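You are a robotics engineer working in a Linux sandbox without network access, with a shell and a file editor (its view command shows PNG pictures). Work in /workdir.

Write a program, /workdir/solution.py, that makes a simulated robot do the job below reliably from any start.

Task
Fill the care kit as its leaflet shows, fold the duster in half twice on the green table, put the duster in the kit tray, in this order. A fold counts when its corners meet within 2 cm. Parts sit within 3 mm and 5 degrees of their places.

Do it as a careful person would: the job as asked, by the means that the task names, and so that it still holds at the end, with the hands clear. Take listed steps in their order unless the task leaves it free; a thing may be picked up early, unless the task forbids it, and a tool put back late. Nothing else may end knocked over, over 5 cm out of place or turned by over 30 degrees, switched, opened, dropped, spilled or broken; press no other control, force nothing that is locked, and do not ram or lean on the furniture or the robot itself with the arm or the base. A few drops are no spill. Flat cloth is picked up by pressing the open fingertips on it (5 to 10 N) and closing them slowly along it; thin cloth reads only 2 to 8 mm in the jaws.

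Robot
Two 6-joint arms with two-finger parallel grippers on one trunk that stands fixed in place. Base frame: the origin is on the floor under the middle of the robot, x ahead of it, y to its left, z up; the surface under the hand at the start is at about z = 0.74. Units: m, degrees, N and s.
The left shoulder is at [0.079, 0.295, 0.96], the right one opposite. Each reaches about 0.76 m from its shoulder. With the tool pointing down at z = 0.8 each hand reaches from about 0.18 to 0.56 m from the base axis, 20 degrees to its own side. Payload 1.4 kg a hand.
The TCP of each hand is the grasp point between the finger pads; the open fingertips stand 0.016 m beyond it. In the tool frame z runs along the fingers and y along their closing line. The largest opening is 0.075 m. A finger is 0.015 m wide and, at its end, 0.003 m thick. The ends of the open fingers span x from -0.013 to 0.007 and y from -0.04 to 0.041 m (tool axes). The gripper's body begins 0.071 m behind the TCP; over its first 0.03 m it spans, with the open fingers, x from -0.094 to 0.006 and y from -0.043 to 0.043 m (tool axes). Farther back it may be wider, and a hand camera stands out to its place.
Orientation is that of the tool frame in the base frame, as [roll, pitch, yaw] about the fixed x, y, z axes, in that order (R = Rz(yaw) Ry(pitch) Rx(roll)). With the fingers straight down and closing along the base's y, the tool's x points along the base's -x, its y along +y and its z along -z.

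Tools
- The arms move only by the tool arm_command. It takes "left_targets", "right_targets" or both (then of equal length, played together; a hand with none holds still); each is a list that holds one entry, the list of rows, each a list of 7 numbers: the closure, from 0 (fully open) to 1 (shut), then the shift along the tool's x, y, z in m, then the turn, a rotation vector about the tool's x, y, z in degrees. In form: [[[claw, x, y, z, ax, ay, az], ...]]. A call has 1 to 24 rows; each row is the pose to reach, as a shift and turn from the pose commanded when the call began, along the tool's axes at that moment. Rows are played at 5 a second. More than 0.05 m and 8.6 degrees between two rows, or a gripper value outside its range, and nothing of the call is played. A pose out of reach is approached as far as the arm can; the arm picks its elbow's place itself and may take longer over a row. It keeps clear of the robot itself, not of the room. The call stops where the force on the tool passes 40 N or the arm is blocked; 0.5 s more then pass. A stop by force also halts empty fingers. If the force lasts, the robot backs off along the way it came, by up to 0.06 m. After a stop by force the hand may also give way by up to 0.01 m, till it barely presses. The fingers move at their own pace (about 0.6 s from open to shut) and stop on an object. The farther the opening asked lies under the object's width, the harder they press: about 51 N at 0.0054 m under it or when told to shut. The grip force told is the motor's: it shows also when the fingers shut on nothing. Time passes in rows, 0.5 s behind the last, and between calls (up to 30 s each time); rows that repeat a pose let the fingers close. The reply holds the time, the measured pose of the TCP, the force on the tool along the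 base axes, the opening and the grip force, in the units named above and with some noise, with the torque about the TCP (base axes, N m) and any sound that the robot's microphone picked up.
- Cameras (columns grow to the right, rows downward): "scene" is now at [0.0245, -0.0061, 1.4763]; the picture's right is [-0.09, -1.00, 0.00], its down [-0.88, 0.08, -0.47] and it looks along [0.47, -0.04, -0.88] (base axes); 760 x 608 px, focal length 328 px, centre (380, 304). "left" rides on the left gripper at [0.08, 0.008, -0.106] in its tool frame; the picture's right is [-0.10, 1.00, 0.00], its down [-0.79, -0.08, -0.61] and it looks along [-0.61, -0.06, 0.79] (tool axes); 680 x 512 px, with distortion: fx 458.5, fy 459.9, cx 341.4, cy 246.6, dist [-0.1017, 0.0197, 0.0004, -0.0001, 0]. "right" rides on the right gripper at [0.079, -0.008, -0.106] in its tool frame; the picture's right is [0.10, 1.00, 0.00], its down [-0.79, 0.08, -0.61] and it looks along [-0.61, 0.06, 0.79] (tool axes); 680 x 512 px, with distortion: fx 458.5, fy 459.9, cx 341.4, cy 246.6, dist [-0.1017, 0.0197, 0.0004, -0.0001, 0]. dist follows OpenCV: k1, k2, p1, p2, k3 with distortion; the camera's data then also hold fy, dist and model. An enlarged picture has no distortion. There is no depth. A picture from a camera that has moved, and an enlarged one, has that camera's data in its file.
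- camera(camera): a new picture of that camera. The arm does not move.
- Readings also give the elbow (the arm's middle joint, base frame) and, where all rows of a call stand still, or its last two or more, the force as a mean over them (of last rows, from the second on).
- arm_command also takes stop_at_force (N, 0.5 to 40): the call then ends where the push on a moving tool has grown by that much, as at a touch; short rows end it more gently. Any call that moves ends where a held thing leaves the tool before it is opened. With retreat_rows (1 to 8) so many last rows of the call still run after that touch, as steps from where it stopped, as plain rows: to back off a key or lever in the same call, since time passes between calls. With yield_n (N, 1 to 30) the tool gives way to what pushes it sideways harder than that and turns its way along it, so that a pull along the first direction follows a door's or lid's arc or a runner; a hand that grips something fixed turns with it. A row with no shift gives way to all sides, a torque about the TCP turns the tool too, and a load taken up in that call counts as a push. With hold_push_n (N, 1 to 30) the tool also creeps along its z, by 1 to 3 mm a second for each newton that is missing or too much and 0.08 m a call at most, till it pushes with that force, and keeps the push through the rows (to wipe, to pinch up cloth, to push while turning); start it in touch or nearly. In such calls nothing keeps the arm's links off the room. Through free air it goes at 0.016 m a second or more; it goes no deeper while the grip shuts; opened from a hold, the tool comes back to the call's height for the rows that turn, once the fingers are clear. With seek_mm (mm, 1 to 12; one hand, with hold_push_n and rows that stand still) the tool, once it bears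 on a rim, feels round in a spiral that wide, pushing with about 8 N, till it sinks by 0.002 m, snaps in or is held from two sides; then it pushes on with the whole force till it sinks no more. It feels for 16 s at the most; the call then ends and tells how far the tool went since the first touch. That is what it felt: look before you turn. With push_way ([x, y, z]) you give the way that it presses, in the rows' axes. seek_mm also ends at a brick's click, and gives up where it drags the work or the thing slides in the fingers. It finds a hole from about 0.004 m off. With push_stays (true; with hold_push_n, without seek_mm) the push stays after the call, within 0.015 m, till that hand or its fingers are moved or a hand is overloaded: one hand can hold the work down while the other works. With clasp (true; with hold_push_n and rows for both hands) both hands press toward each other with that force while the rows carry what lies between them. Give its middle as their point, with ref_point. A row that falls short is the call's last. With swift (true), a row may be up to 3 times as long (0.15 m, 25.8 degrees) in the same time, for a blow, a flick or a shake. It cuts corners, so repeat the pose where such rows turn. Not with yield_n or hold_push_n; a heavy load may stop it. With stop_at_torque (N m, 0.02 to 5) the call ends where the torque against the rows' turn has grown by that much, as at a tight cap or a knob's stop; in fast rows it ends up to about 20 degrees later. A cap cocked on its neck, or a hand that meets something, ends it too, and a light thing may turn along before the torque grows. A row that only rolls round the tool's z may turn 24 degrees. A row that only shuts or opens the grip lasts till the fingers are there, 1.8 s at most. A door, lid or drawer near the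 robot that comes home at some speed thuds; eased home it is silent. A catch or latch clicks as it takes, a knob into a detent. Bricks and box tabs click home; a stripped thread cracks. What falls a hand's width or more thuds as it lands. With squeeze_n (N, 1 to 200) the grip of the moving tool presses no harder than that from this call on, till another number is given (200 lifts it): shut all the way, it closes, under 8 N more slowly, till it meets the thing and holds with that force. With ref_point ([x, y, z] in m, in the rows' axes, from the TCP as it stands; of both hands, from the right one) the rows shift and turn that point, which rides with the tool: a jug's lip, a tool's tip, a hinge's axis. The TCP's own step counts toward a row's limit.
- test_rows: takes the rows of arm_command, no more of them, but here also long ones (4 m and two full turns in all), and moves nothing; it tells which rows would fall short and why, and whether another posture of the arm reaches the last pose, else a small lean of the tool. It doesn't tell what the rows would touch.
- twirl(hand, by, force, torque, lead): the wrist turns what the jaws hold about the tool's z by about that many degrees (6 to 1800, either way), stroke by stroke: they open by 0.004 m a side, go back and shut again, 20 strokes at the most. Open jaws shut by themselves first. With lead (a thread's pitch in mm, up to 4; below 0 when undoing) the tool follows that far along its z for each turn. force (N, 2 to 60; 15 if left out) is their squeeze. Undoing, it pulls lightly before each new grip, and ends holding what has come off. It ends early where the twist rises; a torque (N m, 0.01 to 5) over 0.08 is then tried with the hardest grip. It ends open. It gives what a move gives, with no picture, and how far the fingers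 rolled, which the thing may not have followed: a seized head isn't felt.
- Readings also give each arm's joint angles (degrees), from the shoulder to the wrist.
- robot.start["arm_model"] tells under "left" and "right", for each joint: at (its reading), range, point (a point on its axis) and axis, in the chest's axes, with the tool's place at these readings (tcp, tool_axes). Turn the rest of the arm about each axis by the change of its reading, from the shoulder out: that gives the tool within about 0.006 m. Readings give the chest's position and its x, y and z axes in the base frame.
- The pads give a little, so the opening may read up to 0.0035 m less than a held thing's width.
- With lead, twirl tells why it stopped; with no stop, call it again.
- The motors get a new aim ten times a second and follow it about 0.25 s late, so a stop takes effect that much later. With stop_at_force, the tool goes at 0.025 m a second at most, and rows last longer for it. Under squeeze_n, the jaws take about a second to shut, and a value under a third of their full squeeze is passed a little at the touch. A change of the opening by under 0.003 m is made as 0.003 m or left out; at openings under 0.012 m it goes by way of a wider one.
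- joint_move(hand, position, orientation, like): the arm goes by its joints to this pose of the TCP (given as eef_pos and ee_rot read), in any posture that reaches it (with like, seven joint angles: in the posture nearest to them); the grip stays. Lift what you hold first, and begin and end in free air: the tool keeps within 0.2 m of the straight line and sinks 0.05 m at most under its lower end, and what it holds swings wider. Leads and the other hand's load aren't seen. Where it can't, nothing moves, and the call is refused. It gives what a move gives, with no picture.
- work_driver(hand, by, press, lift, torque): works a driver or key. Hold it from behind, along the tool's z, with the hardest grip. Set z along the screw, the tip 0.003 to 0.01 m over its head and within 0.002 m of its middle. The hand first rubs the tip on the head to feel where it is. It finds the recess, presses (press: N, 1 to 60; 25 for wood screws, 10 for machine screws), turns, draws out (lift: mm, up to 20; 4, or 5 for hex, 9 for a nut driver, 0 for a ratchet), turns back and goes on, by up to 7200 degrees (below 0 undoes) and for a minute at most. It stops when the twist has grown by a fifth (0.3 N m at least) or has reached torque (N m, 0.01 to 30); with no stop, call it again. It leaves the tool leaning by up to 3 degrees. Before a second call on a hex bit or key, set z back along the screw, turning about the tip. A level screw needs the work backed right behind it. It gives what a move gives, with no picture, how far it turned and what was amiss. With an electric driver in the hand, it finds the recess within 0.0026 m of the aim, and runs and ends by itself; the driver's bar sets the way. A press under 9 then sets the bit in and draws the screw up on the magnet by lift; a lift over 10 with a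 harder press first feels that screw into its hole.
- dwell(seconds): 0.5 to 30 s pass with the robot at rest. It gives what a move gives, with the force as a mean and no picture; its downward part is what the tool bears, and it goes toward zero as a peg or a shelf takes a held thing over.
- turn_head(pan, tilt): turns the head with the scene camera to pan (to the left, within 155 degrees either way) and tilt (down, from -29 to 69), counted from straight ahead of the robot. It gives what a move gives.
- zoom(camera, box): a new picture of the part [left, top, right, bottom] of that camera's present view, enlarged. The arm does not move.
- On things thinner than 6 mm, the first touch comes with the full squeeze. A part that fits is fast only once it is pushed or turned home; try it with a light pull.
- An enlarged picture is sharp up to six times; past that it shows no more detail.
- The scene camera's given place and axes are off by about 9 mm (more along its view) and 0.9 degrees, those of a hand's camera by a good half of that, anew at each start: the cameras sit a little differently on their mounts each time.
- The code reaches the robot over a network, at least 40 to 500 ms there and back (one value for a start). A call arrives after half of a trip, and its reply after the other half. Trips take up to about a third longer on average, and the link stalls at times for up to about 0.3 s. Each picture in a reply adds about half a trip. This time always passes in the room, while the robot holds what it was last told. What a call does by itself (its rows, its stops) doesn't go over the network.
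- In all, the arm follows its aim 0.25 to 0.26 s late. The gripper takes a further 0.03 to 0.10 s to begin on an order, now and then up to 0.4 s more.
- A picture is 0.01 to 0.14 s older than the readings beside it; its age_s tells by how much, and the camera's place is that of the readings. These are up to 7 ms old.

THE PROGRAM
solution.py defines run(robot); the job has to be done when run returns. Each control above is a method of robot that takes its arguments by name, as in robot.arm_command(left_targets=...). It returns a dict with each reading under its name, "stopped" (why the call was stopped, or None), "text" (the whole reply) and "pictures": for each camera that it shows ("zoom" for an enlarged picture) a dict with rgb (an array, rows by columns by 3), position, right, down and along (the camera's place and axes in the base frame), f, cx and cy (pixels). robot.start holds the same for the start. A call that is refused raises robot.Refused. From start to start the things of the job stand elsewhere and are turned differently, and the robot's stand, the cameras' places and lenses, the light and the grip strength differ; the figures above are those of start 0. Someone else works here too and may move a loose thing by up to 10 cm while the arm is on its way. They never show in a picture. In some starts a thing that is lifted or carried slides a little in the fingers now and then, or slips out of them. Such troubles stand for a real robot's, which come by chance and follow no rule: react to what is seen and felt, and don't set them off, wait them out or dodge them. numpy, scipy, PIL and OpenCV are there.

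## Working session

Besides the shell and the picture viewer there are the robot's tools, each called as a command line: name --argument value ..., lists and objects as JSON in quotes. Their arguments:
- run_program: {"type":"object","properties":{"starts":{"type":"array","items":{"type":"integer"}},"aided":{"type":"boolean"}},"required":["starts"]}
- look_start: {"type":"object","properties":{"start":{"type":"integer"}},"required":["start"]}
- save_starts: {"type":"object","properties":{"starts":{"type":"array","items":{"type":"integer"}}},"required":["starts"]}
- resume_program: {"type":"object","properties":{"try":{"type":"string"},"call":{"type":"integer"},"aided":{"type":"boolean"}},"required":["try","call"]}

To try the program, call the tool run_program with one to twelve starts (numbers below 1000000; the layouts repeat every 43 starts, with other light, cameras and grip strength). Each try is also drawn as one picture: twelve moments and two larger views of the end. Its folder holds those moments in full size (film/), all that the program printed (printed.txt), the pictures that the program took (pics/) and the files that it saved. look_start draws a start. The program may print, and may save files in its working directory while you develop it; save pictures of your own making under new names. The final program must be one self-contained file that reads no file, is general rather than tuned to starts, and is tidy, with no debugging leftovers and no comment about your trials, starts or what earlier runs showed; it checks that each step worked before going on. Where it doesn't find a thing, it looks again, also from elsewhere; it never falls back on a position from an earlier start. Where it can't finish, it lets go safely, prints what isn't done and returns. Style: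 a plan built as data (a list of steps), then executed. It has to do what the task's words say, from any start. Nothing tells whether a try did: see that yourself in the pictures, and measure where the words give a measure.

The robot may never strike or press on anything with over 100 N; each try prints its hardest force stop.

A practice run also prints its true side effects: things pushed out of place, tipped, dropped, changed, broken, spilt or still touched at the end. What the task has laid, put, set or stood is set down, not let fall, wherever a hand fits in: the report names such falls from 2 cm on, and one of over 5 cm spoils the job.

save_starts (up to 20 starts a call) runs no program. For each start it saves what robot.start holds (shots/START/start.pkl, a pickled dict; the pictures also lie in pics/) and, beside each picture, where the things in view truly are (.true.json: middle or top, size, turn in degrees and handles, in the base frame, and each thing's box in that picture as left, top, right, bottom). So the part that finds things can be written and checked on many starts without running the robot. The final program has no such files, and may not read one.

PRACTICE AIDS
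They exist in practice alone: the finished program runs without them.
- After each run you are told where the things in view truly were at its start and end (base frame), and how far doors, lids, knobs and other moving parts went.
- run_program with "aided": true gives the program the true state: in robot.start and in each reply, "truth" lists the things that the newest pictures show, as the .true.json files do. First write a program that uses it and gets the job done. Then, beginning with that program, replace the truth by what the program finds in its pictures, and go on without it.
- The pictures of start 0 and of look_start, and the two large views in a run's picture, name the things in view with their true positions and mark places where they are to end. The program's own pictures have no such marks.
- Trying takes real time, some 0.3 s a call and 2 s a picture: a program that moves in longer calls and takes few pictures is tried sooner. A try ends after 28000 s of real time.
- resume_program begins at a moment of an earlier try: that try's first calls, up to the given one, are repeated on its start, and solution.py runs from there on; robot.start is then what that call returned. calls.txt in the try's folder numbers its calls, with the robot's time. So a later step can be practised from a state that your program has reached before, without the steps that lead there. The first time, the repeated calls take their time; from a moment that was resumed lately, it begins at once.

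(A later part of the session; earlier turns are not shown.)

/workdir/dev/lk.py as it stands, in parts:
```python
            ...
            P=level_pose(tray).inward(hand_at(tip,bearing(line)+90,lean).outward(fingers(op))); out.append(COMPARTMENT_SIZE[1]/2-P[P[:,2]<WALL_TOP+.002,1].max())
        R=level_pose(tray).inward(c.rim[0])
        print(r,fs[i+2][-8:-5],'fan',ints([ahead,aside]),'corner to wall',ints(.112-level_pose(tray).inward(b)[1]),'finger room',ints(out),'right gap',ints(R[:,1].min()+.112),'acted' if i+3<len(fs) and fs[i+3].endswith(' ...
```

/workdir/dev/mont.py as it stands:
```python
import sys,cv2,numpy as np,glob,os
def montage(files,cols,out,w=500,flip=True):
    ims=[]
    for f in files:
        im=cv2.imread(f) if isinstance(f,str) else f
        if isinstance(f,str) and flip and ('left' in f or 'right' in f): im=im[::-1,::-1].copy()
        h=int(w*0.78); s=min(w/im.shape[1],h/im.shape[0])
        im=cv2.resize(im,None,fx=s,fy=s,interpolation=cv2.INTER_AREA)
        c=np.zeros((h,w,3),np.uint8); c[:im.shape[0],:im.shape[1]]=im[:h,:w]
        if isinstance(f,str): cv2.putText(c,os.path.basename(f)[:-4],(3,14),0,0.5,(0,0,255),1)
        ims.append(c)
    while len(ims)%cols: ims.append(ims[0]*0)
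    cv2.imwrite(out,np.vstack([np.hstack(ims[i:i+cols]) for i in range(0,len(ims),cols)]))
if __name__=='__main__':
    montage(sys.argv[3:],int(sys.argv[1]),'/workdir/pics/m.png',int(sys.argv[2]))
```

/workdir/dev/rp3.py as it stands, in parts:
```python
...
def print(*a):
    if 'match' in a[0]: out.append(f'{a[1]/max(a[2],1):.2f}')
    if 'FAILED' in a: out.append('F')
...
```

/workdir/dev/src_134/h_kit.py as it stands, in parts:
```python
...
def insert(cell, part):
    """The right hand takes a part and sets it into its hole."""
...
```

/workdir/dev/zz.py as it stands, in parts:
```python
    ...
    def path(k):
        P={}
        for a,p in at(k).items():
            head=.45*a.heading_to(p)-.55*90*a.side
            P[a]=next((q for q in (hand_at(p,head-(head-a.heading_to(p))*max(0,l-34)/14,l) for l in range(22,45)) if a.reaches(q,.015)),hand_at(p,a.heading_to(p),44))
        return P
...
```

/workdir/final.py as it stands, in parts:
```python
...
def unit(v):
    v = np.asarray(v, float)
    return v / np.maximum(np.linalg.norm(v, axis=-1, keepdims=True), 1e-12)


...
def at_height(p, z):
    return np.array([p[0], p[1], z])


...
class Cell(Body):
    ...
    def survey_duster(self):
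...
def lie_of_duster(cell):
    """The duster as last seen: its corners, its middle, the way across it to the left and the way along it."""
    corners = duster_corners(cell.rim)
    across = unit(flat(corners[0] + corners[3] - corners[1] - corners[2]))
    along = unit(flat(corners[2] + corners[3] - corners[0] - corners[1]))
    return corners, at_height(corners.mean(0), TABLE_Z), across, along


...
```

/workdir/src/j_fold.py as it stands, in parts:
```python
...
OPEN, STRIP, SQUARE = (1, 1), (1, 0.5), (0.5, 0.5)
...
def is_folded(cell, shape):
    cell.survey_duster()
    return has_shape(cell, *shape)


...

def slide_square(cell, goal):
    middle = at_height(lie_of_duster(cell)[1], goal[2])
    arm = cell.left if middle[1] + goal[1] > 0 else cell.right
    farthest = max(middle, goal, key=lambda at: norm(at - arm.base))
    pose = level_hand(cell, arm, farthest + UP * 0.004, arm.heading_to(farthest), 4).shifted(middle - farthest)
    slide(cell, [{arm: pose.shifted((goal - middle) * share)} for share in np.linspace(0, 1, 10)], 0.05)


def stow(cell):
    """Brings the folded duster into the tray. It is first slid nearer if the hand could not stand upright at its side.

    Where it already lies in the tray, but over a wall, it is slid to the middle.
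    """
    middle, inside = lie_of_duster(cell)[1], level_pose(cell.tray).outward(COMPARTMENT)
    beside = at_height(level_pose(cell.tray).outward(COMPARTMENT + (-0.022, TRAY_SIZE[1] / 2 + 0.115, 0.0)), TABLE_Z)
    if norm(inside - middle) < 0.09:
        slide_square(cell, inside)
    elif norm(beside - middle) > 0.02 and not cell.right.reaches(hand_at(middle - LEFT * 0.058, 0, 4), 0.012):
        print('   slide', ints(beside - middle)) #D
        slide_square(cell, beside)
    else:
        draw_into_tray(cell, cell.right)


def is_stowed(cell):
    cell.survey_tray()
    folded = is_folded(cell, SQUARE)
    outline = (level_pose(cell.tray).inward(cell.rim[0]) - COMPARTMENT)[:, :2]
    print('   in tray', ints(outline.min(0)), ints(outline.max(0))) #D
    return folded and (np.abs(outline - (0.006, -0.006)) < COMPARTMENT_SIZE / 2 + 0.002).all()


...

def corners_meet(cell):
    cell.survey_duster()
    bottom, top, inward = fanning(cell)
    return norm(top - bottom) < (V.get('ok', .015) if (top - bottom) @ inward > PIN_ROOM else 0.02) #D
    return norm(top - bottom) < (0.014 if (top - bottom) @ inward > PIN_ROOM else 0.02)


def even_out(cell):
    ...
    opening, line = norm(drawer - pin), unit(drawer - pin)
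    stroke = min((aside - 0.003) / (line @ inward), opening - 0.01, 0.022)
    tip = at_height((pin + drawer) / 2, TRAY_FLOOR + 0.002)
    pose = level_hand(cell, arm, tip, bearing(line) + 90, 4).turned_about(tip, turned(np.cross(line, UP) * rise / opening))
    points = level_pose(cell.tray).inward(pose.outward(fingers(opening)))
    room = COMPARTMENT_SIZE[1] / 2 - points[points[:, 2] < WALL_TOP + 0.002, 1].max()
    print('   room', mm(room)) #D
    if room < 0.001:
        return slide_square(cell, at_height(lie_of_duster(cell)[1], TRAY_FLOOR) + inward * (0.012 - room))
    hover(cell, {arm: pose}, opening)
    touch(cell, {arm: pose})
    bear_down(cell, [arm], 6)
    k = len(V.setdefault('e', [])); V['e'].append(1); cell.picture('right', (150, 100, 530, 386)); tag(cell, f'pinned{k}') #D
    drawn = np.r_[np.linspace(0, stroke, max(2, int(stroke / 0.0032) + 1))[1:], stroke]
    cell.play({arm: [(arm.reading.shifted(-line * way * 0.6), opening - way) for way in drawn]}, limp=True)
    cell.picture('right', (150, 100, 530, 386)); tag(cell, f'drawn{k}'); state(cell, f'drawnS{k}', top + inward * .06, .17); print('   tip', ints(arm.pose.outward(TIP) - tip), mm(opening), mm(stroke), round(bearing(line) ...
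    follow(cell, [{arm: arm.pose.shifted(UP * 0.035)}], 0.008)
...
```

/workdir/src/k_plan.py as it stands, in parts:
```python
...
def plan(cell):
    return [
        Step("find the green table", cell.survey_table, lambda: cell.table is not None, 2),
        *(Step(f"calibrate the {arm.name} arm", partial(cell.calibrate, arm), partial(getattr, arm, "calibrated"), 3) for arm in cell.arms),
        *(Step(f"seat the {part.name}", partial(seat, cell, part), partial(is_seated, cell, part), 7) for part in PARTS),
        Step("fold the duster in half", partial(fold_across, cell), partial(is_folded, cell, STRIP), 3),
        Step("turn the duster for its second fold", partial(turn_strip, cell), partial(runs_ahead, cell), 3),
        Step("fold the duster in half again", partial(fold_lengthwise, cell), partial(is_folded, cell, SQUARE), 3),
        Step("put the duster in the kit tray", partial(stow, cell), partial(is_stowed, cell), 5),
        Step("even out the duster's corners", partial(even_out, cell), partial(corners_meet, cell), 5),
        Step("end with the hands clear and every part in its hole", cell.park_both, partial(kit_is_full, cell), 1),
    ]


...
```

```bash
cd /workdir && python3 - <<'E'
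p='src/j_fold.py'; s=open(p).read()
def rep(a,b):
    global s
    assert s.count(a)==1,a
    s=s.replace(a,b)
rep('''def slide_square(cell, goal):
    middle = at_height(lie_of_duster(cell)[1], goal[2])
''','''def slide_square(cell, goal):
    """Slides the folded duster to a place. The hand aims beyond it by as much as its soft joints give."""
    middle = at_height(lie_of_duster(cell)[1], goal[2])
    goal = goal + unit(goal - middle) * 0.006
''')
rep("TRAY_SIZE[1] / 2 + 0.115","TRAY_SIZE[1] / 2 + 0.121")
rep("inward * (0.012 - room)","inward * (0.009 - room)")
rep("    folded = is_folded(cell, SQUARE)\n    outline","    cell.survey_duster()\n    outline")
rep("return folded and (np.abs(outline","return (np.abs(outline")
rep('''def corners_meet(cell):
    cell.survey_duster()
''','''def corners_meet(cell):
    if not is_folded(cell, SQUARE):
        return False
''')
open(p,'w').write(s)
p='src/k_plan.py'; s=open(p).read()
rep("partial(corners_meet, cell), 5)","partial(corners_meet, cell), 6)")
rep('"end with the hands clear and every part in its hole"','"see, with the hands clear, that every part still sits in its hole"')
open(p,'w').write(s)
E
grep -n "^def unit" -A3 src/*.py; sed -i "s/R=level_pose(tray).inward(c.rim\[0\])/R=level_pose(tray).inward(c.rim[0]); has_shape(c,.5,.5)/" dev/lk.py; python3 dev/lk.py $(cd runs; ls -d 134_* 135_*) 2>&1 | grep -E "shape|fan \[" | cut -c1-42 | paste - - ; ./build.sh && diff dev/solution_134.py final.py
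```

```text
src/b_geom.py:7:def unit(v):
src/b_geom.py-8-    v = np.asarray(v, float)
src/b_geom.py-9-    return v / np.maximum(np.linalg.norm(v, axis=-1, keepdims=True), 1e-12)
src/b_geom.py-10-
   shape 0.5 0.5 [9, 1] 0.9	134_start306 632 fan [10, 17] corner to wa
   shape 0.5 0.5 [9, -3] 0.91	134_start306 657 fan [3, 10] corner to wal
   shape 0.5 0.5 [-1, -5] 0.89	134_start307 547 fan [2, 3] corner to wall
   shape 0.5 0.5 [12, 1] 0.88	134_start308 548 fan [5, 4] corner to wall
   shape 0.5 0.5 [6, 1] 0.9	134_start309 529 fan [3, 4] corner to wall
   shape 0.5 0.5 [2, -2] 0.87	134_start310 598 fan [7, 14] corner to wal
   shape 0.5 0.5 [2, 1] 0.86	134_start310 625 fan [4, 5] corner to wall
   shape 0.5 0.5 [7, 2] 0.91	134_start311 545 fan [5, 3] corner to wall
   shape 0.5 0.5 [14, -1] 0.9	135_start312 530 fan [3, 3] corner to wall
   shape 0.5 0.5 [7, 0] 0.91	135_start313 546 fan [5, 10] corner to wal
   shape 0.5 0.5 [5, 0] 0.88	135_start314 593 fan [3, 5] corner to wall
   shape 0.5 0.5 [33, 5] 0.84	135_start315 573 fan [26, 45] corner to wa
   shape 0.5 0.5 [27, 4] 0.85	135_start315 596 fan [16, 30] corner to wa
   shape 0.5 0.5 [18, 7] 0.84	135_start315 625 fan [10, 19] corner to wa
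   shape 0.5 0.5 [17, 7] 0.85	135_start315 640 fan [9, 18] corner to wal
   shape 0.5 0.5 [5, 2] 0.9	135_start316 550 fan [0, 2] corner to wall
   shape 0.5 0.5 [8, 0] 0.93	135_start317 545 fan [6, 15] corner to wal
   shape 0.5 0.5 [7, 1] 0.92	135_start317 567 fan [5, 10] corner to wal
 1944 11761 95962 final.py
1796a1797
>     """Slides the folded duster to a place. The hand aims beyond it by as much as its soft joints give."""
1797a1799
>     goal = goal + unit(goal - middle) * 0.006
1810c1812
<     beside = at_height(level_pose(cell.tray).outward(COMPARTMENT + (-0.022, TRAY_SIZE[1] / 2 + 0.115, 0.0)), TABLE_Z)
---
>     beside = at_height(level_pose(cell.tray).outward(COMPARTMENT + (-0.022, TRAY_SIZE[1] / 2 + 0.121, 0.0)), TABLE_Z)
1821c1823
<     folded = is_folded(cell, SQUARE)
---
>     cell.survey_duster()
1823c1825
<     return folded and (np.abs(outline - (0.006, -0.006)) < COMPARTMENT_SIZE / 2 + 0.002).all()
---
>     return (np.abs(outline - (0.006, -0.006)) < COMPARTMENT_SIZE / 2 + 0.002).all()
1842c1844,1845
<     cell.survey_duster()
---
>     if not is_folded(cell, SQUARE):
>         return False
1850a1854
>     Where the tray's wall leaves the fingers no room, the duster is slid away from it instead.
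1865a1870,1873
>     points = level_pose(cell.tray).inward(pose.outward(fingers(opening)))
>     room = COMPARTMENT_SIZE[1] / 2 - points[points[:, 2] < WALL_TOP + 0.002, 1].max()
>     if room < 0.001:
>         return slide_square(cell, at_height(lie_of_duster(cell)[1], TRAY_FLOOR) + inward * (0.009 - room))
1890,1891c1898,1899
<         Step("even out the duster's corners", partial(even_out, cell), partial(corners_meet, cell), 3),
<         Step("end with the hands clear and every part in its hole", cell.park_both, partial(kit_is_full, cell), 1),
---
>         Step("even out the duster's corners", partial(even_out, cell), partial(corners_meet, cell), 6),
>         Step("see, with the hands clear, that every part still sits in its hole", cell.park_both, partial(kit_is_full, cell), 1),
```

```bash
cd /workdir && cp final.py solution.py && rm -rf dev/src_137 && cp -r src dev/src_137 && cp solution.py dev/solution_137.py
```

```text
(no output)
```

run_program --starts '[318,319,320,321,322,323]'

```text
start 318: the program ran to its end; ended at 885 s after 707 calls; force stops 0; side effects: none; picture: runs/137_start318/film.png
truly, at the start (base frame, m): polish tin middle [0.387, 0.344, 0.755], turned 75.0 degrees; oil bottle middle [0.72, 0.227, 0.779], turned 130.0 degrees; buffing brush middle [0.632, 0.401, 0.759], turned -169.0 degrees; filler stick middle [0.477, 0.399, 0.765], turned -153.0 degrees; filler stick middle [0.525, 0.371, 0.765], turned -99.0 degrees; duster middle [0.524, 0.063, 0.74], its own corners [[0.345, 0.218, 0.741], [0.37, -0.104, 0.741], [0.692, -0.086, 0.741], [0.667, 0.236, 0.741]], 100% lying open; green table top [0.635, 0.03, 0.74], turned -90.0 degrees; kit tray top [0.489, -0.236, 0.745], turned -90.0 degrees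; kit tray middle [0.53, -0.236, 0.753], turned -90.0 degrees
truly, at the end (base frame, m): polish tin middle [0.642, -0.156, 0.76], turned 1.0 degrees; oil bottle middle [0.643, -0.215, 0.784], turned 94.0 degrees; buffing brush middle [0.643, -0.266, 0.764], turned 152.0 degrees; filler stick middle [0.643, -0.306, 0.77], turned 52.0 degrees; filler stick middle [0.642, -0.337, 0.77], turned 108.0 degrees; duster middle [0.483, -0.239, 0.75], its own corners [[0.564, -0.164, 0.749], [0.555, -0.164, 0.746], [0.564, -0.169, 0.747], [0.567, -0.175, 0.748]], 25% lying open; green table top [0.635, 0.03, 0.74], turned -90.0 degrees; kit tray top [0.489, -0.236, 0.745], turned -90.0 degrees
Done: find the green table.
Done: calibrate the left arm.
Done: calibrate the right arm.
Done: seat the polish tin.
Done: seat the oil bottle.
Done: seat the buffing brush.
Done: seat the dark filler stick.
Done: seat the light filler stick.
Done: fold the duster in half.
Done: turn the duster for its second fold.
Done: fold the duster in half again.
Done: put the duster in the kit tray.
Done: even out the duster's corners.
Done: see, with the hands clear, that every part still sits in its hole.

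start 319: the program ran to its end; ended at 658 s after 502 calls; force stops 0; side effects: none; picture: runs/137_start319/film.png
truly, at the start (base frame, m): polish tin middle [0.33, 0.25, 0.755], turned 87.0 degrees; oil bottle middle [0.459, 0.314, 0.779], turned 163.0 degrees; buffing brush middle [0.548, 0.348, 0.759], turned 87.0 degrees; filler stick middle [0.612, 0.261, 0.765], turned -60.0 degrees; filler stick middle [0.566, 0.234, 0.765], turned 171.0 degrees; duster middle [0.504, 0.03, 0.74], its own corners [[0.325, 0.185, 0.741], [0.35, -0.137, 0.741], [0.672, -0.119, 0.741], [0.648, 0.203, 0.741]], 100% lying open; green table top [0.585, -0.02, 0.74], turned -90.0 degrees; kit tray top [0.439, -0.286, 0.745], turned -90.0 degrees; kit tray middle [0.48, -0.286, 0.753], turned -90.0 degrees
truly, at the end (base frame, m): polish tin middle [0.593, -0.205, 0.76], turned 24.0 degrees; oil bottle middle [0.594, -0.265, 0.784], turned 112.0 degrees; buffing brush middle [0.593, -0.316, 0.764], turned 56.0 degrees; filler stick middle [0.595, -0.356, 0.77], turned 155.0 degrees; filler stick middle [0.593, -0.385, 0.77], turned 16.0 degrees; duster middle [0.439, -0.286, 0.75], its own corners [[0.517, -0.218, 0.749], [0.518, -0.213, 0.746], [0.523, -0.217, 0.746], [0.518, -0.217, 0.748]], 26% lying open; green table top [0.585, -0.02, 0.74], turned -90.0 degrees; kit tray top [0.439, -0.286, 0.745], turned -90.0 degrees
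Done: find the green table.
Done: calibrate the left arm.
Done: calibrate the right arm.
Done: seat the polish tin.
Done: seat the oil bottle.
Done: seat the buffing brush.
Done: seat the dark filler stick.
Done: seat the light filler stick.
Done: fold the duster in half.
Done: turn the duster for its second fold.
Done: fold the duster in half again.
Done: put the duster in the kit tray.
Done: even out the duster's corners.
Done: see, with the hands clear, that every part still sits in its hole.

start 320: the program ran to its end; ended at 685 s after 555 calls; force stops 0; side effects: duster is still touched; picture: runs/137_start320/film.png
truly, at the start (base frame, m): polish tin middle [0.33, 0.312, 0.755], turned -82.0 degrees; oil bottle middle [0.571, 0.192, 0.779], turned 120.0 degrees; buffing brush middle [0.492, 0.277, 0.759], turned 141.0 degrees; filler stick middle [0.364, 0.219, 0.765], turned -19.0 degrees; filler stick middle [0.619, 0.13, 0.765], turned -34.0 degrees; duster middle [0.426, -0.011, 0.74], its own corners [[0.24, 0.135, 0.741], [0.28, -0.186, 0.741], [0.602, -0.151, 0.741], [0.561, 0.169, 0.741]], 100% lying open; green table top [0.535, -0.07, 0.74], turned -90.0 degrees; kit tray top [0.389, -0.336, 0.745], turned -90.0 degrees; kit tray middle [0.43, -0.336, 0.753], turned -90.0 degrees; care kit leaflet middle [0.709, -0.288, 0.873], turned -91.0 degrees
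truly, at the end (base frame, m): polish tin middle [0.546, -0.255, 0.76], turned -165.0 degrees; oil bottle middle [0.544, -0.313, 0.784], turned 85.0 degrees; buffing brush middle [0.545, -0.367, 0.764], turned -9.0 degrees; filler stick middle [0.544, -0.406, 0.77], turned -179.0 degrees; filler stick middle [0.544, -0.435, 0.77], turned 170.0 degrees; duster middle [0.11, -0.571, 0.82], its own corners [[0.16, -0.601, 0.865], [0.1, -0.503, 0.716], [0.113, -0.619, 0.643], [0.124, -0.608, 0.744]], 12% lying open; green table top [0.535, -0.07, 0.74], turned -90.0 degrees; kit tray top [0.389, -0.336, 0.745], turned -90.0 degrees
Done: find the green table.
Done: calibrate the left arm.
Done: calibrate the right arm.
Done: seat the polish tin.
Done: seat the oil bottle.
Trouble on the way to seat the buffing brush: the buffing brush is no longer where it was.
Done: seat the buffing brush.
Done: seat the dark filler stick.
Done: seat the light filler stick.
Done: fold the duster in half.
Done: turn the duster for its second fold.
Done: fold the duster in half again.
Done: put the duster in the kit tray.
Trouble on the way to even out the duster's corners: the robot refused a call: -1.0655542177213584 is not a number from 0 to 1.
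Trouble on the way to even out the duster's corners: the duster lies where the right hand has no room.
Trouble on the way to even out the duster's corners: too little of the bottom sheet shows to pin it.
Trouble on the way to even out the duster's corners: the robot refused a call: -0.8224391741448864 is not a number from 0 to 1.
Trouble on the way to even out the duster's corners: the robot refused a call: -1.0616616523811357 is not a number from 0 to 1.
Not done: even out the duster's corners.
Not done: see, with the hands clear, that every part still sits in its hole.

start 321: the program ran to its end; ended at 670 s after 528 calls; force stops 0; side effects: none; picture: runs/137_start321/film.png
truly, at the start (base frame, m): polish tin middle [0.699, 0.158, 0.755], turned 107.0 degrees; oil bottle middle [0.356, 0.321, 0.779], turned -22.0 degrees; buffing brush middle [0.277, 0.382, 0.759], turned -9.0 degrees; filler stick middle [0.501, 0.25, 0.765], turned -168.0 degrees; filler stick middle [0.353, 0.246, 0.765], turned -26.0 degrees; duster middle [0.42, 0.011, 0.74], its own corners [[0.242, 0.168, 0.741], [0.265, -0.155, 0.741], [0.587, -0.139, 0.741], [0.565, 0.183, 0.741]], 100% lying open; green table top [0.535, -0.02, 0.74], turned -90.0 degrees; kit tray top [0.389, -0.286, 0.745], turned -90.0 degrees; kit tray middle [0.43, -0.286, 0.753], turned -90.0 degrees
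truly, at the end (base frame, m): polish tin middle [0.545, -0.204, 0.76], turned 45.0 degrees; oil bottle middle [0.545, -0.265, 0.784], turned -76.0 degrees; buffing brush middle [0.545, -0.316, 0.764], turned -166.0 degrees; filler stick middle [0.544, -0.356, 0.77], turned 40.0 degrees; filler stick middle [0.545, -0.385, 0.77], turned -171.0 degrees; duster middle [0.384, -0.277, 0.75], its own corners [[0.467, -0.213, 0.752], [0.465, -0.204, 0.746], [0.47, -0.213, 0.747], [0.467, -0.216, 0.749]], 26% lying open; green table top [0.535, -0.02, 0.74], turned -90.0 degrees; kit tray top [0.389, -0.286, 0.745], turned -90.0 degrees
Done: find the green table.
Done: calibrate the left arm.
Done: calibrate the right arm.
Trouble on the way to seat the polish tin: the right hand was stopped: stopped in row 3 (right hand): the held thing left the tool; the commanded pose is now the measured one.
Done: seat the polish tin.
Done: seat the oil bottle.
Done: seat the buffing brush.
Done: seat the dark filler stick.
Done: seat the light filler stick.
Done: fold the duster in half.
Done: turn the duster for its second fold.
Done: fold the duster in half again.
Done: put the duster in the kit tray.
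Done: even out the duster's corners.
Done: see, with the hands clear, that every part still sits in its hole.

start 322: the program ran to its end; ended at 887 s after 528 calls; force stops 0; side effects: none; picture: runs/137_start322/film.png
truly, at the start (base frame, m): polish tin middle [0.33, 0.427, 0.755], turned -3.0 degrees; oil bottle middle [0.628, 0.424, 0.779], turned -53.0 degrees; buffing brush middle [0.557, 0.382, 0.759], turned 98.0 degrees; filler stick middle [0.512, 0.514, 0.765], turned -65.0 degrees; filler stick middle [0.42, 0.412, 0.765], turned 4.0 degrees; duster middle [0.408, 0.133, 0.74], its own corners [[0.227, 0.286, 0.741], [0.256, -0.036, 0.741], [0.578, -0.014, 0.741], [0.55, 0.308, 0.741]], 100% lying open; green table top [0.535, 0.08, 0.74], turned -90.0 degrees; kit tray top [0.389, -0.186, 0.745], turned -90.0 degrees; kit tray middle [0.43, -0.186, 0.753], turned -90.0 degrees
truly, at the end (base frame, m): polish tin middle [0.546, -0.105, 0.76], turned -93.0 degrees; oil bottle middle [0.543, -0.165, 0.784], turned -117.0 degrees; buffing brush middle [0.545, -0.217, 0.764], turned -47.0 degrees; filler stick middle [0.545, -0.255, 0.77], turned -102.0 degrees; filler stick middle [0.545, -0.285, 0.77], turned -159.0 degrees; duster middle [0.388, -0.186, 0.75], its own corners [[0.462, -0.111, 0.753], [0.458, -0.103, 0.746], [0.462, -0.11, 0.746], [0.463, -0.112, 0.749]], 26% lying open; green table top [0.535, 0.08, 0.74], turned -90.0 degrees; kit tray top [0.389, -0.186, 0.745], turned -90.0 degrees
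Done: find the green table.
Done: calibrate the left arm.
Done: calibrate the right arm.
Done: seat the polish tin.
Done: seat the oil bottle.
Done: seat the buffing brush.
Done: seat the dark filler stick.
Done: seat the light filler stick.
Done: fold the duster in half.
Done: turn the duster for its second fold.
Done: fold the duster in half again.
Done: put the duster in the kit tray.
Done: even out the duster's corners.
Done: see, with the hands clear, that every part still sits in its hole.

start 323: the program ran to its end; ended at 780 s after 511 calls; force stops 0; side effects: none; picture: runs/137_start323/film.png
truly, at the start (base frame, m): polish tin middle [0.339, 0.359, 0.755], turned -154.0 degrees; oil bottle middle [0.567, 0.349, 0.779], turned 108.0 degrees; buffing brush middle [0.57, 0.228, 0.759], turned -84.0 degrees; filler stick middle [0.458, 0.405, 0.765], turned 178.0 degrees; filler stick middle [0.417, 0.304, 0.765], turned 162.0 degrees; duster middle [0.378, 0.077, 0.74], its own corners [[0.201, 0.235, 0.741], [0.221, -0.088, 0.741], [0.544, -0.074, 0.741], [0.524, 0.248, 0.741]], 100% lying open; green table top [0.485, 0.03, 0.74], turned -90.0 degrees; kit tray top [0.339, -0.236, 0.745], turned -90.0 degrees; kit tray middle [0.38, -0.236, 0.753], turned -90.0 degrees; care kit leaflet middle [0.682, -0.091, 0.873], turned -87.0 degrees
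truly, at the end (base frame, m): polish tin middle [0.494, -0.155, 0.76], turned 127.0 degrees; oil bottle middle [0.494, -0.216, 0.784], turned 45.0 degrees; buffing brush middle [0.493, -0.267, 0.764], turned 138.0 degrees; filler stick middle [0.494, -0.304, 0.77], turned 150.0 degrees; filler stick middle [0.416, 0.032, 0.75], turned 136.0 degrees; duster middle [0.387, 0.073, 0.741], its own corners [[0.227, 0.241, 0.741], [0.224, -0.082, 0.741], [0.547, -0.073, 0.741], [0.546, 0.224, 0.741]], 98% lying open; green table top [0.485, 0.03, 0.74], turned -90.0 degrees; kit tray top [0.339, -0.236, 0.745], turned -90.0 degrees
Done: find the green table.
Done: calibrate the left arm.
Done: calibrate the right arm.
Done: seat the polish tin.
Done: seat the oil bottle.
Done: seat the buffing brush.
Done: seat the dark filler stick.
Trouble on the way to seat the light filler stick: the light filler stick is not in the right hand.
Trouble on the way to seat the light filler stick: the left hand was stopped: stopped in row 15 (left hand): the held thing left the tool; the commanded pose is now the measured one.
Trouble on the way to seat the light filler stick: the left hand was stopped: stopped in row 3 (left hand): the held thing left the tool; the commanded pose is now the measured one.
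Not done: seat the light filler stick.
Not done: fold the duster in half.
Not done: turn the duster for its second fold.
Not done: fold the duster in half again.
Not done: put the duster in the kit tray.
Not done: even out the duster's corners.
Not done: see, with the hands clear, that every part still sits in its hole.
```

```bash
cd /workdir; ls runs/137_start320/pics | grep png | tail -52 | tr '\n' ' '; python3 - <<'E'
import sys,glob
sys.path.insert(0,'dev')
from mont import montage
fs=sorted(glob.glob('runs/137_start320/pics/*.png'))
r=[i for i,f in enumerate(fs) if f.endswith('_right.png')][-1]
montage(fs[r:r+24],6,'/workdir/pics/m.png',280)
fs=sorted(glob.glob('runs/137_start323/pics/*.png'))
print(len(fs),[f.split('/')[-1][:-4] for f in fs[-90:]])
E
cat src/h_kit.py
```

```text
424_zoom.png 429_zoom.png 452_scene.png 453_zoom.png 454_scene.png 455_zoom.png 460_zoom.png 472_scene.png 473_zoom.png 474_scene.png 475_zoom.png 480_zoom.png 482_left.png 484_right.png 504_left.png 506_right.png 516_left.png 520_left.png 529_scene.png 530_zoom.png 531_zoom.png 532_zoom.png 533_scene.png 534_zoom.png 538_zoom.png 553_right.png 562_zoom.png 563_zoom.png 564_scene.png 565_zoom.png 566_scene.png 567_zoom.png 568_zoom.png 569_zoom.png 573_zoom.png 580_scene.png 581_zoom.png 582_zoom.png 583_scene.png 584_zoom.png 585_zoom.png 586_scene.png 587_zoom.png 588_zoom.png 589_scene.png 590_zoom.png 591_zoom.png 592_scene.png 593_zoom.png 594_zoom.png 595_scene.png 596_zoom.png 155 ['245_right', '249_right', '258_right', '264_right', '267_right', '278_zoom', '279_zoom', '280_zoom', '281_zoom', '282_scene', '283_zoom', '284_zoom', '288_left', '291_left', '301_left', '311_right', '314_right', '323_right', '328_right', '331_right', '341_zoom', '342_zoom', '343_zoom', '344_zoom', '345_scene',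 '346_zoom', '347_zoom', '351_left', '354_left', '363_left', '372_right', '375_right', '384_zoom', '385_zoom', '386_scene', '387_zoom', '388_zoom', '389_zoom', '393_left', '396_left', '406_left', '414_zoom', '415_zoom', '416_scene', '417_zoom', '418_zoom', '419_zoom', '423_left', '426_left', '437_left', '445_zoom', '446_zoom', '447_scene', '448_zoom', '449_zoom', '450_zoom', '454_left', '457_left', '468_left', '476_zoom', '477_zoom', '478_scene', '479_zoom', '480_zoom', '481_zoom', '485_left', '488_left', '501_zoom', '502_zoom', '503_scene', '504_zoom', '505_zoom', '506_zoom', '510_left', '513_left', '522_left', '531_zoom', '532_zoom', '533_scene', '534_zoom', '535_zoom', '536_zoom', '540_left', '543_left', '554_zoom', '555_zoom', '557_scene', '558_zoom', '559_zoom', '560_zoom']
# ---------------------------------------------------------------- filling the kit

PAD = np.array([-0.004, 0.0, 0.002])
SQUEEZE, PLAY_AT_PART = 40, 0.007

Grasp = namedtuple("Grasp", "turn lean tips")


def fingers(opening):
    return np.vstack([finger_points(opening, side) for side in (-1, 1)])


def clearance(cell, points, but=None):
    """How far points keep from the robot's stand, the leaflet, the tray's walls and the parts."""
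    x, y, z = points.T
    gaps = [np.maximum(x - STAND_FRONT, z - STAND_TOP),
            np.maximum(cell.table[0] + 0.08 + (z - TABLE_Z) / 4 - x, y - cell.leaflet - 0.005),
            gap_to_box(level_pose(cell.tray).inward(points), (*-TRAY_SIZE / 2, 0.0), (BLOCK_FRONT + WALL, TRAY_SIZE[1] / 2, WALL_TOP))]
    for part, pose in cell.parts.items():
        if part is not but:
            tops = [low for _, low, _ in part.drums[1:]] + [part.drums[-1][2]]
            gaps += [gap_to_drum(pose.inward(points), radius, top) for (radius, _, _), top in zip(part.drums, tops)]
    return min(gap.min() for gap in gaps)


def grasp_pose(arm, where, part, grasp):
    """The tool's pose for a part. One that lies on its side is taken near its top."""
    spot = where.at if stands(where) else where.outward([part.drums[0][0], 0.0, min(0.038, part.drums[0][2])])
    pose = placing(PAD, spot, attitude(arm.heading_to(spot) + grasp.turn, grasp.lean))
    return pose.shifted(UP * (spot[2] + grasp.tips - pose.outward(fingers(0.0))[:, 2].min()))


def room_for(arm, pose):
    """What a pose leaves of the arm's reach and of the hand's height over the table."""
    return min(arm.leeway(pose) - 0.006, pose.outward(HAND)[:, 2].min() - TABLE_Z)


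def best_grasp(cell, arm, where, part, opening, grasps):
    """The grasp that leaves the most room for the hand and its arm, or None. Of equal ones, the plainest that has not missed."""
    def worth(grasp):
        pose = grasp_pose(arm, where, part, grasp)
        room = min(room_for(arm, pose), 0.012)
        if room > 0:
            room = min(room, clearance(cell, pose.outward(shape), part))
        missed = sum(other is part and abs(miss.lean - grasp.lean) < 5 and abs(miss.turn - grasp.turn) < 25 for other, miss in cell.misses)
        return room - 0.00002 * (abs(grasp.lean - 10) + abs(grasp.turn)) - 0.0003 * (grasp.tips != part.tips[0]) - 0.002 * missed

    shape = np.vstack([HAND, fingers(opening)])
    grasp = max(grasps, key=worth)
    print('  grasp', arm.name, part.name, grasp, mm(worth(grasp))) #D
    return grasp if worth(grasp) > -0.003 else None


def upright_grasps(part, least_lean):
    return [Grasp(turn, lean, tips) for turn in range(-70, 71, 10) for lean in range(least_lean, 60, 3) for tips in part.tips]


def fallen_grasps(arm, where, part, leans, ends):
    along = bearing(where.axes[:, 2]) - arm.heading_to(where.at)
    return [Grasp((along + end + 180) % 360 - 180, lean, max(0.002, part.drums[0][0] - 0.009)) for lean in leans for end in ends]


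def opening_for(part, play):
    return min(WIDEST, 2 * (part.drums[0][0] + play))


def clear_rise(cell, start, end, shape, least=0.015, margin=0.01):
    """By how much a straight way has to be raised for a shape that rides with the tool to pass everything."""
    shares = np.linspace(0, 1, 2 + int(norm(end.at - start.at) / 0.015))
    points = np.vstack([start.toward(end, share).outward(shape) for share in shares])
    return next((rise for rise in np.arange(least, 0.14, 0.005) if clearance(cell, points + UP * rise) > margin), 0.14)


def go(cell, arm, poses, step=0.03, **options):
    if not cell.move({arm: poses}, step, **options):
        raise Trouble(f"the {arm.name} hand was stopped: {cell.stopped}")


def with_view(arm, pose, at):
    """The pose, leaning so much less that the hand's camera sees a point."""
    for less in range(0, 50, 5):
        looking = arm.drawn_in(pose.turned_about(pose.at, turned(pose.axes[:, 1] * np.radians(less))))
        down, _, ahead = looking.inward(at) - CAMERA
        if down < -0.22 * ahead:
            break
    return looking


def confirm_part(cell, arm, part):
    """Measures with a hand's camera where a part is. Returns whether it was seen."""
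    view, known = cell.sight(arm)[0], cell.parts[part]
    free = cell.unhidden(view, arm.free_of_hand(view), part)
    pose = find_part(view, part, spots_round(known.at, 0.012, 0.012, 0.001), free, [known.axes])
    cell.parts[part] = pose or known
    print('  confirm', pose and (mm(pose.at - known.at), truth_of(cell, part, pose.at))) #D
    return pose is not None


def holds(arm, part):
    return -0.006 < arm.width - 2 * part.drums[0][0] < 0.003


def pick_up(cell, arm, part, grasp):
    """Takes a part from where it is. Returns the load: the part and its pose in the tool frame."""
    if grasp is None:
        raise Trouble(f"the {arm.name} hand has no room at the {part.name}")
    pose = grasp_pose(arm, cell.parts[part], part, grasp)
    cell.grip([arm], WIDEST)
    cell.travel(arm, with_view(arm, pose.shifted(-pose.axes[:, 2] * 0.12).raised_to(TRAVEL_Z), cell.parts[part].at))
    confirm_part(cell, arm, part)
    pose = grasp_pose(arm, cell.parts[part], part, grasp)
    back = pose.shifted(flat(-pose.axes[:, 2]) * 0.035)
    rise = UP * clear_rise(cell, back, pose, np.vstack([HAND, fingers(WIDEST)]), 0.03)
    looking = with_view(arm, back.shifted(rise), cell.parts[part].at)
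    go(cell, arm, [arm.drawn_in(looking.raised_to(arm.pose.at[2])), looking])
    if not confirm_part(cell, arm, part):
        raise Trouble(f"the {part.name} is no longer where it was")
    pose, arm.opening = grasp_pose(arm, cell.parts[part], part, grasp), opening_for(part, PLAY_AT_PART)
    go(cell, arm, [arm.drawn_in(pose.shifted(rise))] * 2, 0.02)
    go(cell, arm, [pose.shifted(UP * 0.008)], 0.012)
    cell.settle({arm: pose}, 0.0015, 2)
    if norm(arm.pose.at - pose.at) < 0.008:
        cell.grip([arm], 0.0, squeeze_n=SQUEEZE)
    print('  gripped', mm(arm.pose.at - pose.at), mm(arm.width), arm.squeeze, cell.stopped) #D
    if not holds(arm, part):
        cell.misses.append((part, grasp))
        raise Trouble(f"the {part.name} is not in the {arm.name} hand")
    at, axes = cell.parts.pop(part)
    held = arm.pose.own(Pose(at, about_z(bearing(np.cross(pose.axes[:, 1], UP))) if axes[2, 2] > 0.7 else axes))
    cell.loads[arm] = SimpleNamespace(part=part, held=held._replace(at=held.at * (1, 0, 1)))
    return cell.loads[arm]


def holding(arm, load, foot, turn=0, rest=UPRIGHT):
    """The tool's pose that has a held part at rest with its foot at a place."""
    return placing(load.held.at, foot, about_z(arm.heading_to(foot) + turn) @ rest @ load.held.axes.T)


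def carry(cell, arm, load, end, margin=0.01):
    """Brings a held part over a pose, low, and round other things rather than over them."""
    def rise_by(via):
        return max(clear_rise(cell, a, b, shape, margin=margin) for a, b in ((start, via), (via, end)))

    shape = np.vstack([HAND, fingers(arm.width), part_points(load.part, load.held)])
    start = arm.pose.shifted(UP * min(0.0, BLOCK_TOP - arm.pose.outward(load.held.at)[2]))
    via, across = start.toward(end, 0.5), unit(np.cross(UP, end.at - start.at))
    if rise_by(via) > 0.032:
        via = min((arm.drawn_in(start.toward(end, share).shifted(across * aside))
                   for aside in (0.0, 0.05, -0.05, 0.1, -0.1) for share in (0.5, 0.2, 0.0)), key=rise_by)
    rise = UP * rise_by(via)
    go(cell, arm, [start.shifted(UP * 0.015).raised_to(arm.pose.at[2]), arm.drawn_in(start.shifted(rise))], 0.012)
    go(cell, arm, [arm.drawn_in(pose.shifted(rise)) for pose in (start.toward(via, 0.5), via, via.toward(end, 0.5), end)], 0.025)
    print('  carried', mm(rise[2]), mm(arm.width)) #D


def fit_hold(view, tool, held, part, free):
    """A part's pose in the tool frame by a picture. It may have slid, or swung between the pads."""
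    def moved(x):
        return held.shifted(held.axes @ x[:3]).turned_about(PAD, turned(held.axes @ np.r_[x[3:], 0.0]))

    def model(x):
        return outline(part, tool.carrying(moved(x)), view.eye)

    def best_with(swing):
        points, tangents = model(np.array([0.0, 0.0, 0.0, 0.0, swing]))
        pixels = view.project(points + (shifts @ (tool.axes @ moved(np.array([0.0, 0.0, 0.0, 0.0, swing])).axes).T)[:, None])
        worth = edge_worth(view, view.smooth, pixels, view.normals(points, tangents)[1], 3.0, free).mean(1) - np.abs(shifts) @ (10, 0, 4)
        return worth.max() - abs(swing) / 2, np.r_[shifts[worth.argmax()], 0.0, swing]

    shifts = box_points((-0.006, -0.001, -0.02), (0.006, 0.001, 0.006), 0.00101)
    x = max(map(best_with, np.radians([0, -10, 10, -20, 20])), key=lambda option: option[0])[1]
    print('  rough', mm(x[:3]), np.degrees(x[4]).round()) #D
    x, share = fit_model(view, model, x * (1, 0, 1, 1, 1), [0.002, 0.001, 0.002, 0.006, 0.01 + abs(x[4]) / 5], (6, 4, 3), free)
    print('  hold', mm(x[:3]), np.degrees(x[3:]).round(1), round(share, 2)) #D
    return moved(x) if share > 0.55 else held


def measure_hold(cell, arm, load, edges=None, shown=None):
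    """Looks how a part lies in the hand. Returns how far its foot is from where the readings put it, or None."""
    view, seen = cell.sight(arm, edges, part_points(load.part, arm.pose.carrying(load.held)))
    if not holds(arm, load.part):
        raise Trouble(f"the {load.part.name} has slipped out of the {arm.name} hand")
    load.held = fit_hold(view, seen or arm.pose, load.held, shown or load.part, arm.free_of_hand(view))
    print('  foot', truth_of(cell, load.part, (seen or arm.pose).outward(load.held.at))) #D
    return seen and seen.outward(load.held.at) - arm.pose.outward(load.held.at)


def bring_foot(cell, arm, load, foot, step=0.01, righted=False, **options):
    """Brings a held part's foot to a place. If asked, and if the arm can, rights a part that leans."""
    pose = placing(load.held.at, foot, arm.pose.axes)
    lean = np.cross(pose.axes @ load.held.axes[:, 2], UP)
    upright = pose.turned_about(foot, turned(lean))
    if righted and 0.06 < norm(lean) < 0.6 and arm.reaches(upright, 0.004):
        pose = upright
    if not cell.move({arm: [pose]}, step, **options) and not holds(arm, load.part):
        raise Trouble(f"the {load.part.name} has slipped out of the {arm.name} hand")


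def let_go_of(cell, arm, load, play):
    cell.parts[load.part] = arm.pose.carrying(load.held)
    cell.loads.pop(arm)
    cell.grip([arm], opening_for(load.part, play), squeeze_n=200)
    start = arm.pose
    rise = UP * clear_rise(cell, start, start, np.vstack([HAND, fingers(WIDEST)]), 0.04)
    go(cell, arm, [start.shifted(UP * 0.025), arm.drawn_in(start.shifted(rise))], 0.012)


def set_on_duster(cell, arm, load):
    """Stands a held part on the duster, where both hands reach it. If the hold forbids that, lays it so that it can be raised."""
    def possible(pose):
        return arm.reaches(pose, 0.014) and room_for(arm, pose) > -0.005

    rim = cell.rim[0]
    spots = sorted(spots_round(at_height(rim.mean(0), DUSTER_Z), 0.13, 0.13, 0.01), key=lambda at: norm(at[:2] - (0.38, 0.0)))
    spots = [at for at in spots if cv2.pointPolygonTest(rim[:, :2].astype(np.float32), tuple(at[:2]), True) > 0.05
             and clearance(cell, at[None]) > 0.07]
    rests = [(0, UPRIGHT, 0.0)] + [(turn, ON_ITS_SIDE, load.part.drums[0][0]) for turn in (90, -90)]
    choices = ((at + UP * height, turn, rest) for turn, rest, height in rests for at in spots)
    choice = next((choice for choice in choices if possible(holding(arm, load, *choice))), None)
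    if choice is None:
        raise Trouble(f"there is no free spot on the duster for the {load.part.name}")
    end = holding(arm, load, *choice)
    if not stands(arm.pose.carrying(load.held)):
        halfway = Pose(arm.pose.at + UP * 0.025, attitude(bearing(np.cross(arm.pose.axes[:, 1], UP)), 5))
        go(cell, arm, [arm.pose.shifted(UP * 0.025), arm.drawn_in(halfway)], 0.012)
    carry(cell, arm, load, end)
    measure_hold(cell, arm, load)
    bring_foot(cell, arm, load, choice[0] + UP * 0.007, righted=True)
    bring_foot(cell, arm, load, choice[0] - UP * 0.002, 0.003, stop_at_force=6)
    print('  stood', mm(arm.pose.outward(load.held.at) - choice[0]), cell.stopped) #D
    let_go_of(cell, arm, load, 0.008)
    cell.parts[load.part] = Pose(at_height(cell.parts[load.part].at, choice[0][2]), choice[2])


def raise_fallen(cell, part):
    """Takes a part that lies on its side, if possible with the hand leaning so far back that it can stand it up."""
    where = cell.parts[part]
    for leans, ends in (([-42], [0]), (range(0, 46, 5), [0, 180])):
        for arm in cell.arms:
            grasp = best_grasp(cell, arm, where, part, opening_for(part, PLAY_AT_PART), fallen_grasps(arm, where, part, leans, ends))
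            if grasp is not None:
                return set_on_duster(cell, arm, pick_up(cell, arm, part, grasp))
    raise Trouble(f"no hand has room at the fallen {part.name}")


def hand_over(cell, part):
    """The left hand brings a part to where the right one reaches it."""
    arm = cell.left
    grasp = best_grasp(cell, arm, cell.parts[part], part, opening_for(part, PLAY_AT_PART), upright_grasps(part, -9))
    set_on_duster(cell, arm, pick_up(cell, arm, part, grasp))
    cell.park(arm)


def sink(cell, arm, load, rim):
    """Lowers a held part into the hole with this rim. Returns whether it went in.

    The camera tells least how far ahead the part is. So further tries aim a little beyond and before, and the last ones feel round.
    """
    def foot():
        return arm.pose.outward(load.held.at) + slack

    def look(shown=None):
        found = measure_hold(cell, arm, load, tray_edges(cell.tray), shown)
        if found is None and slack is None:
            raise Trouble("the kit tray is no longer where it was")
        return slack if found is None else found

    slack = None
    slack = look()
    carry(cell, arm, load, placing(load.held.at, rim - slack, arm.pose.axes), 0.006)
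    bring_foot(cell, arm, load, rim - slack + UP * 0.009, righted=True, stop_at_force=15)
    for beyond, feel in ((0.0, False), (0.0, False), (0.0015, False), (-0.0015, False), (0.0, True), (0.0, True)):
        aim = rim + np.cross(arm.pose.axes[:, 1], UP) * beyond
        for above in (0.004, 0.003):
            slack = look()
            bring_foot(cell, arm, load, aim - slack + UP * above)
        for above in (0.0025, 0.002, 0.0015):
            print('  over', mm(foot() - rim)) #D
            if norm(flat(foot() - aim)) > 0.0007:
                bring_foot(cell, arm, load, aim - slack + UP * above)
        bring_foot(cell, arm, load, aim - slack - UP * HOLE_DEPTH, 0.003, stop_at_force=7)
        print('  down', mm(foot() - rim), arm.force, cell.stopped) #D
        if feel and (rim - foot())[2] < HOLE_DEPTH / 2:
            cell.grip([arm], 0.0, 3, hold_push_n=4, seek_mm=6, push_way=(arm.reading.axes.T @ -UP).tolist())
            print('  seek', mm(foot() - rim), arm.force, cell.stopped) #D
            slack = look(sunk(load.part))
        if (rim - foot())[2] > HOLE_DEPTH / 2:
            return True
        bring_foot(cell, arm, load, aim - slack + UP * 0.007, righted=True)
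    return False


def insert(cell, part):
    """The right hand takes a part and sets it into its hole."""
    arm, where, hole = cell.right, cell.parts[part], standing(hole_floor(cell.tray, part))
    least = next((lean for lean in range(0, 45, 3)
                  if arm.reaches(grasp_pose(arm, where, part, Grasp(0, lean, part.tips[0])), 0.015)), 45)
    at_hole = best_grasp(cell, arm, hole, part, opening_for(part, 0.003), upright_grasps(part, least))
    if at_hole is None:
        raise Trouble(f"the right hand has no room at the hole for the {part.name}")
    alike = [at_hole._replace(turn=turn) for turn in range(-70, 71, 10)]
    load = pick_up(cell, arm, part, best_grasp(cell, arm, where, part, opening_for(part, PLAY_AT_PART), alike))
    rim = hole.at + UP * HOLE_DEPTH
    carry(cell, arm, load, holding(arm, load, rim, at_hole.turn).shifted(level_pose(cell.tray).axes[:, 0] * -0.06))
    if not sink(cell, arm, load, rim):
        raise Trouble(f"the {part.name} did not go into its hole")
    let_go_of(cell, arm, load, 0.003)


def seat(cell, part):
    """Moves a part on from where it was last seen: to its feet if it has fallen, else into its hole."""
    if not stands(cell.parts[part]):
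        return raise_fallen(cell, part)
    if not cell.right.reaches(grasp_pose(cell.right, cell.parts[part], part, Grasp(0, 20, part.tips[0])), 0.015):
        hand_over(cell, part)
    if stands(cell.parts[part]):
        insert(cell, part)


def is_seated(cell, part):
    cell.survey_kit(part)
    return part in cell.seated


def kit_is_full(cell):
    unseen = PARTS
    for _ in cell.looks_round():
        view = cell.survey_tray()
        unseen = [part for part in unseen if not cell.sits_in_hole(view, part)]
        if not unseen:
            return True
    return False
```

View /workdir/pics/m.png

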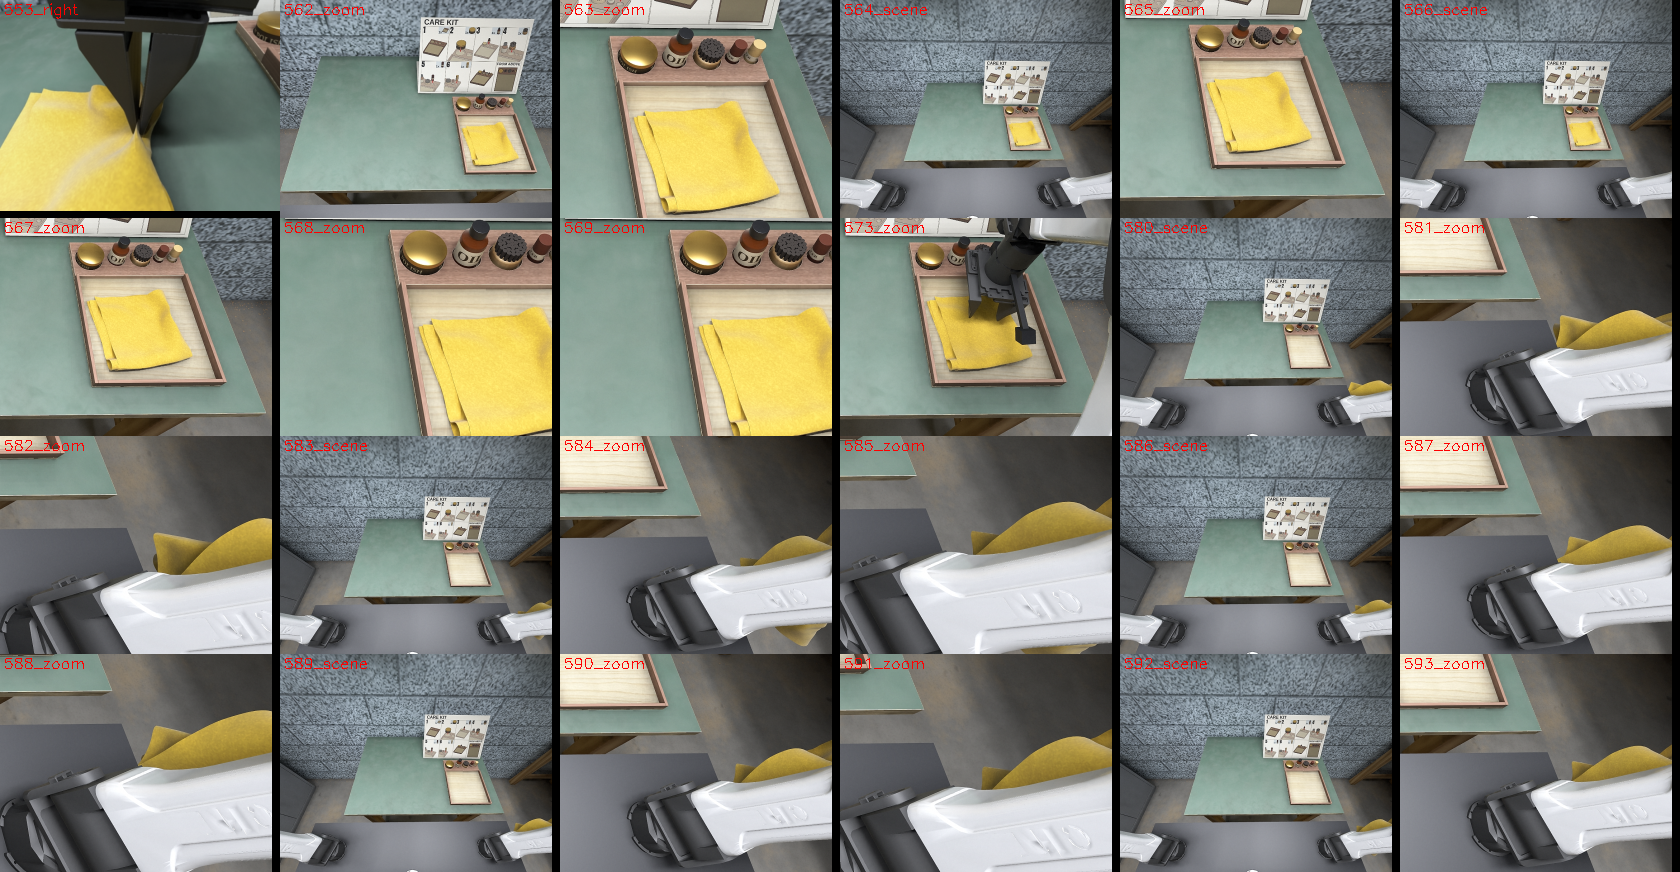

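```bash
cd /workdir && sed -n 520,540p runs/137_start320/calls.txt | tr '\n' ';'; echo; python3 dev/lk.py 137_start320 2>&1 | grep -v "^   " | head -2; python3 - <<'E'
import sys,glob
sys.path.insert(0,'dev')
from mont import montage
d='runs/137_start323/pics/'
n='347_zoom 354_left 363_left 375_right 389_zoom 396_left 406_left 419_zoom 426_left 437_left 450_zoom 457_left 468_left 481_zoom 488_left 506_zoom 513_left 522_left 536_zoom 543_left 560_zoom'.split()
fs=sorted(glob.glob('runs/137_start320/film/*.png'))
print(fs)
montage([d+k+'.png' for k in n]+fs[-5:-2],6,'/workdir/pics/m.png',310)
E
```

```text
520 665.3 s camera;521 665.4 s zoom;522 665.5 s camera;523 665.6 s zoom;524 665.7 s zoom;525 665.9 s zoom;526 666.7 s arm_command;527 669.9 s arm_command;528 671.1 s arm_command;529 671.1 s zoom;530 672.4 s arm_command;531 674.3 s arm_command;532 677.1 s arm_command;533 678.5 s arm_command;534 679.2 s arm_command;535 682.4 s arm_command;536 682.5 s camera;537 682.6 s zoom;538 682.7 s zoom;539 682.9 s camera;540 683.0 s zoom;
137_start320 568 fan [11, 19] corner to wall 18 finger room [8, 13] right gap 19 acted
137_start320 582 fan [72, 125] corner to wall 325 finger room [298, 299] right gap -333 
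['runs/137_start320/film/00_0s.png', 'runs/137_start320/film/01_42s.png', 'runs/137_start320/film/02_84s.png', 'runs/137_start320/film/03_137s.png', 'runs/137_start320/film/04_210s.png', 'runs/137_start320/film/05_302s.png', 'runs/137_start320/film/06_460s.png', 'runs/137_start320/film/07_540s.png', 'runs/137_start320/film/08_604s.png', 'runs/137_start320/film/09_665s.png', 'runs/137_start320/film/10_683s.png', 'runs/137_start320/film/11_685s.png']
```

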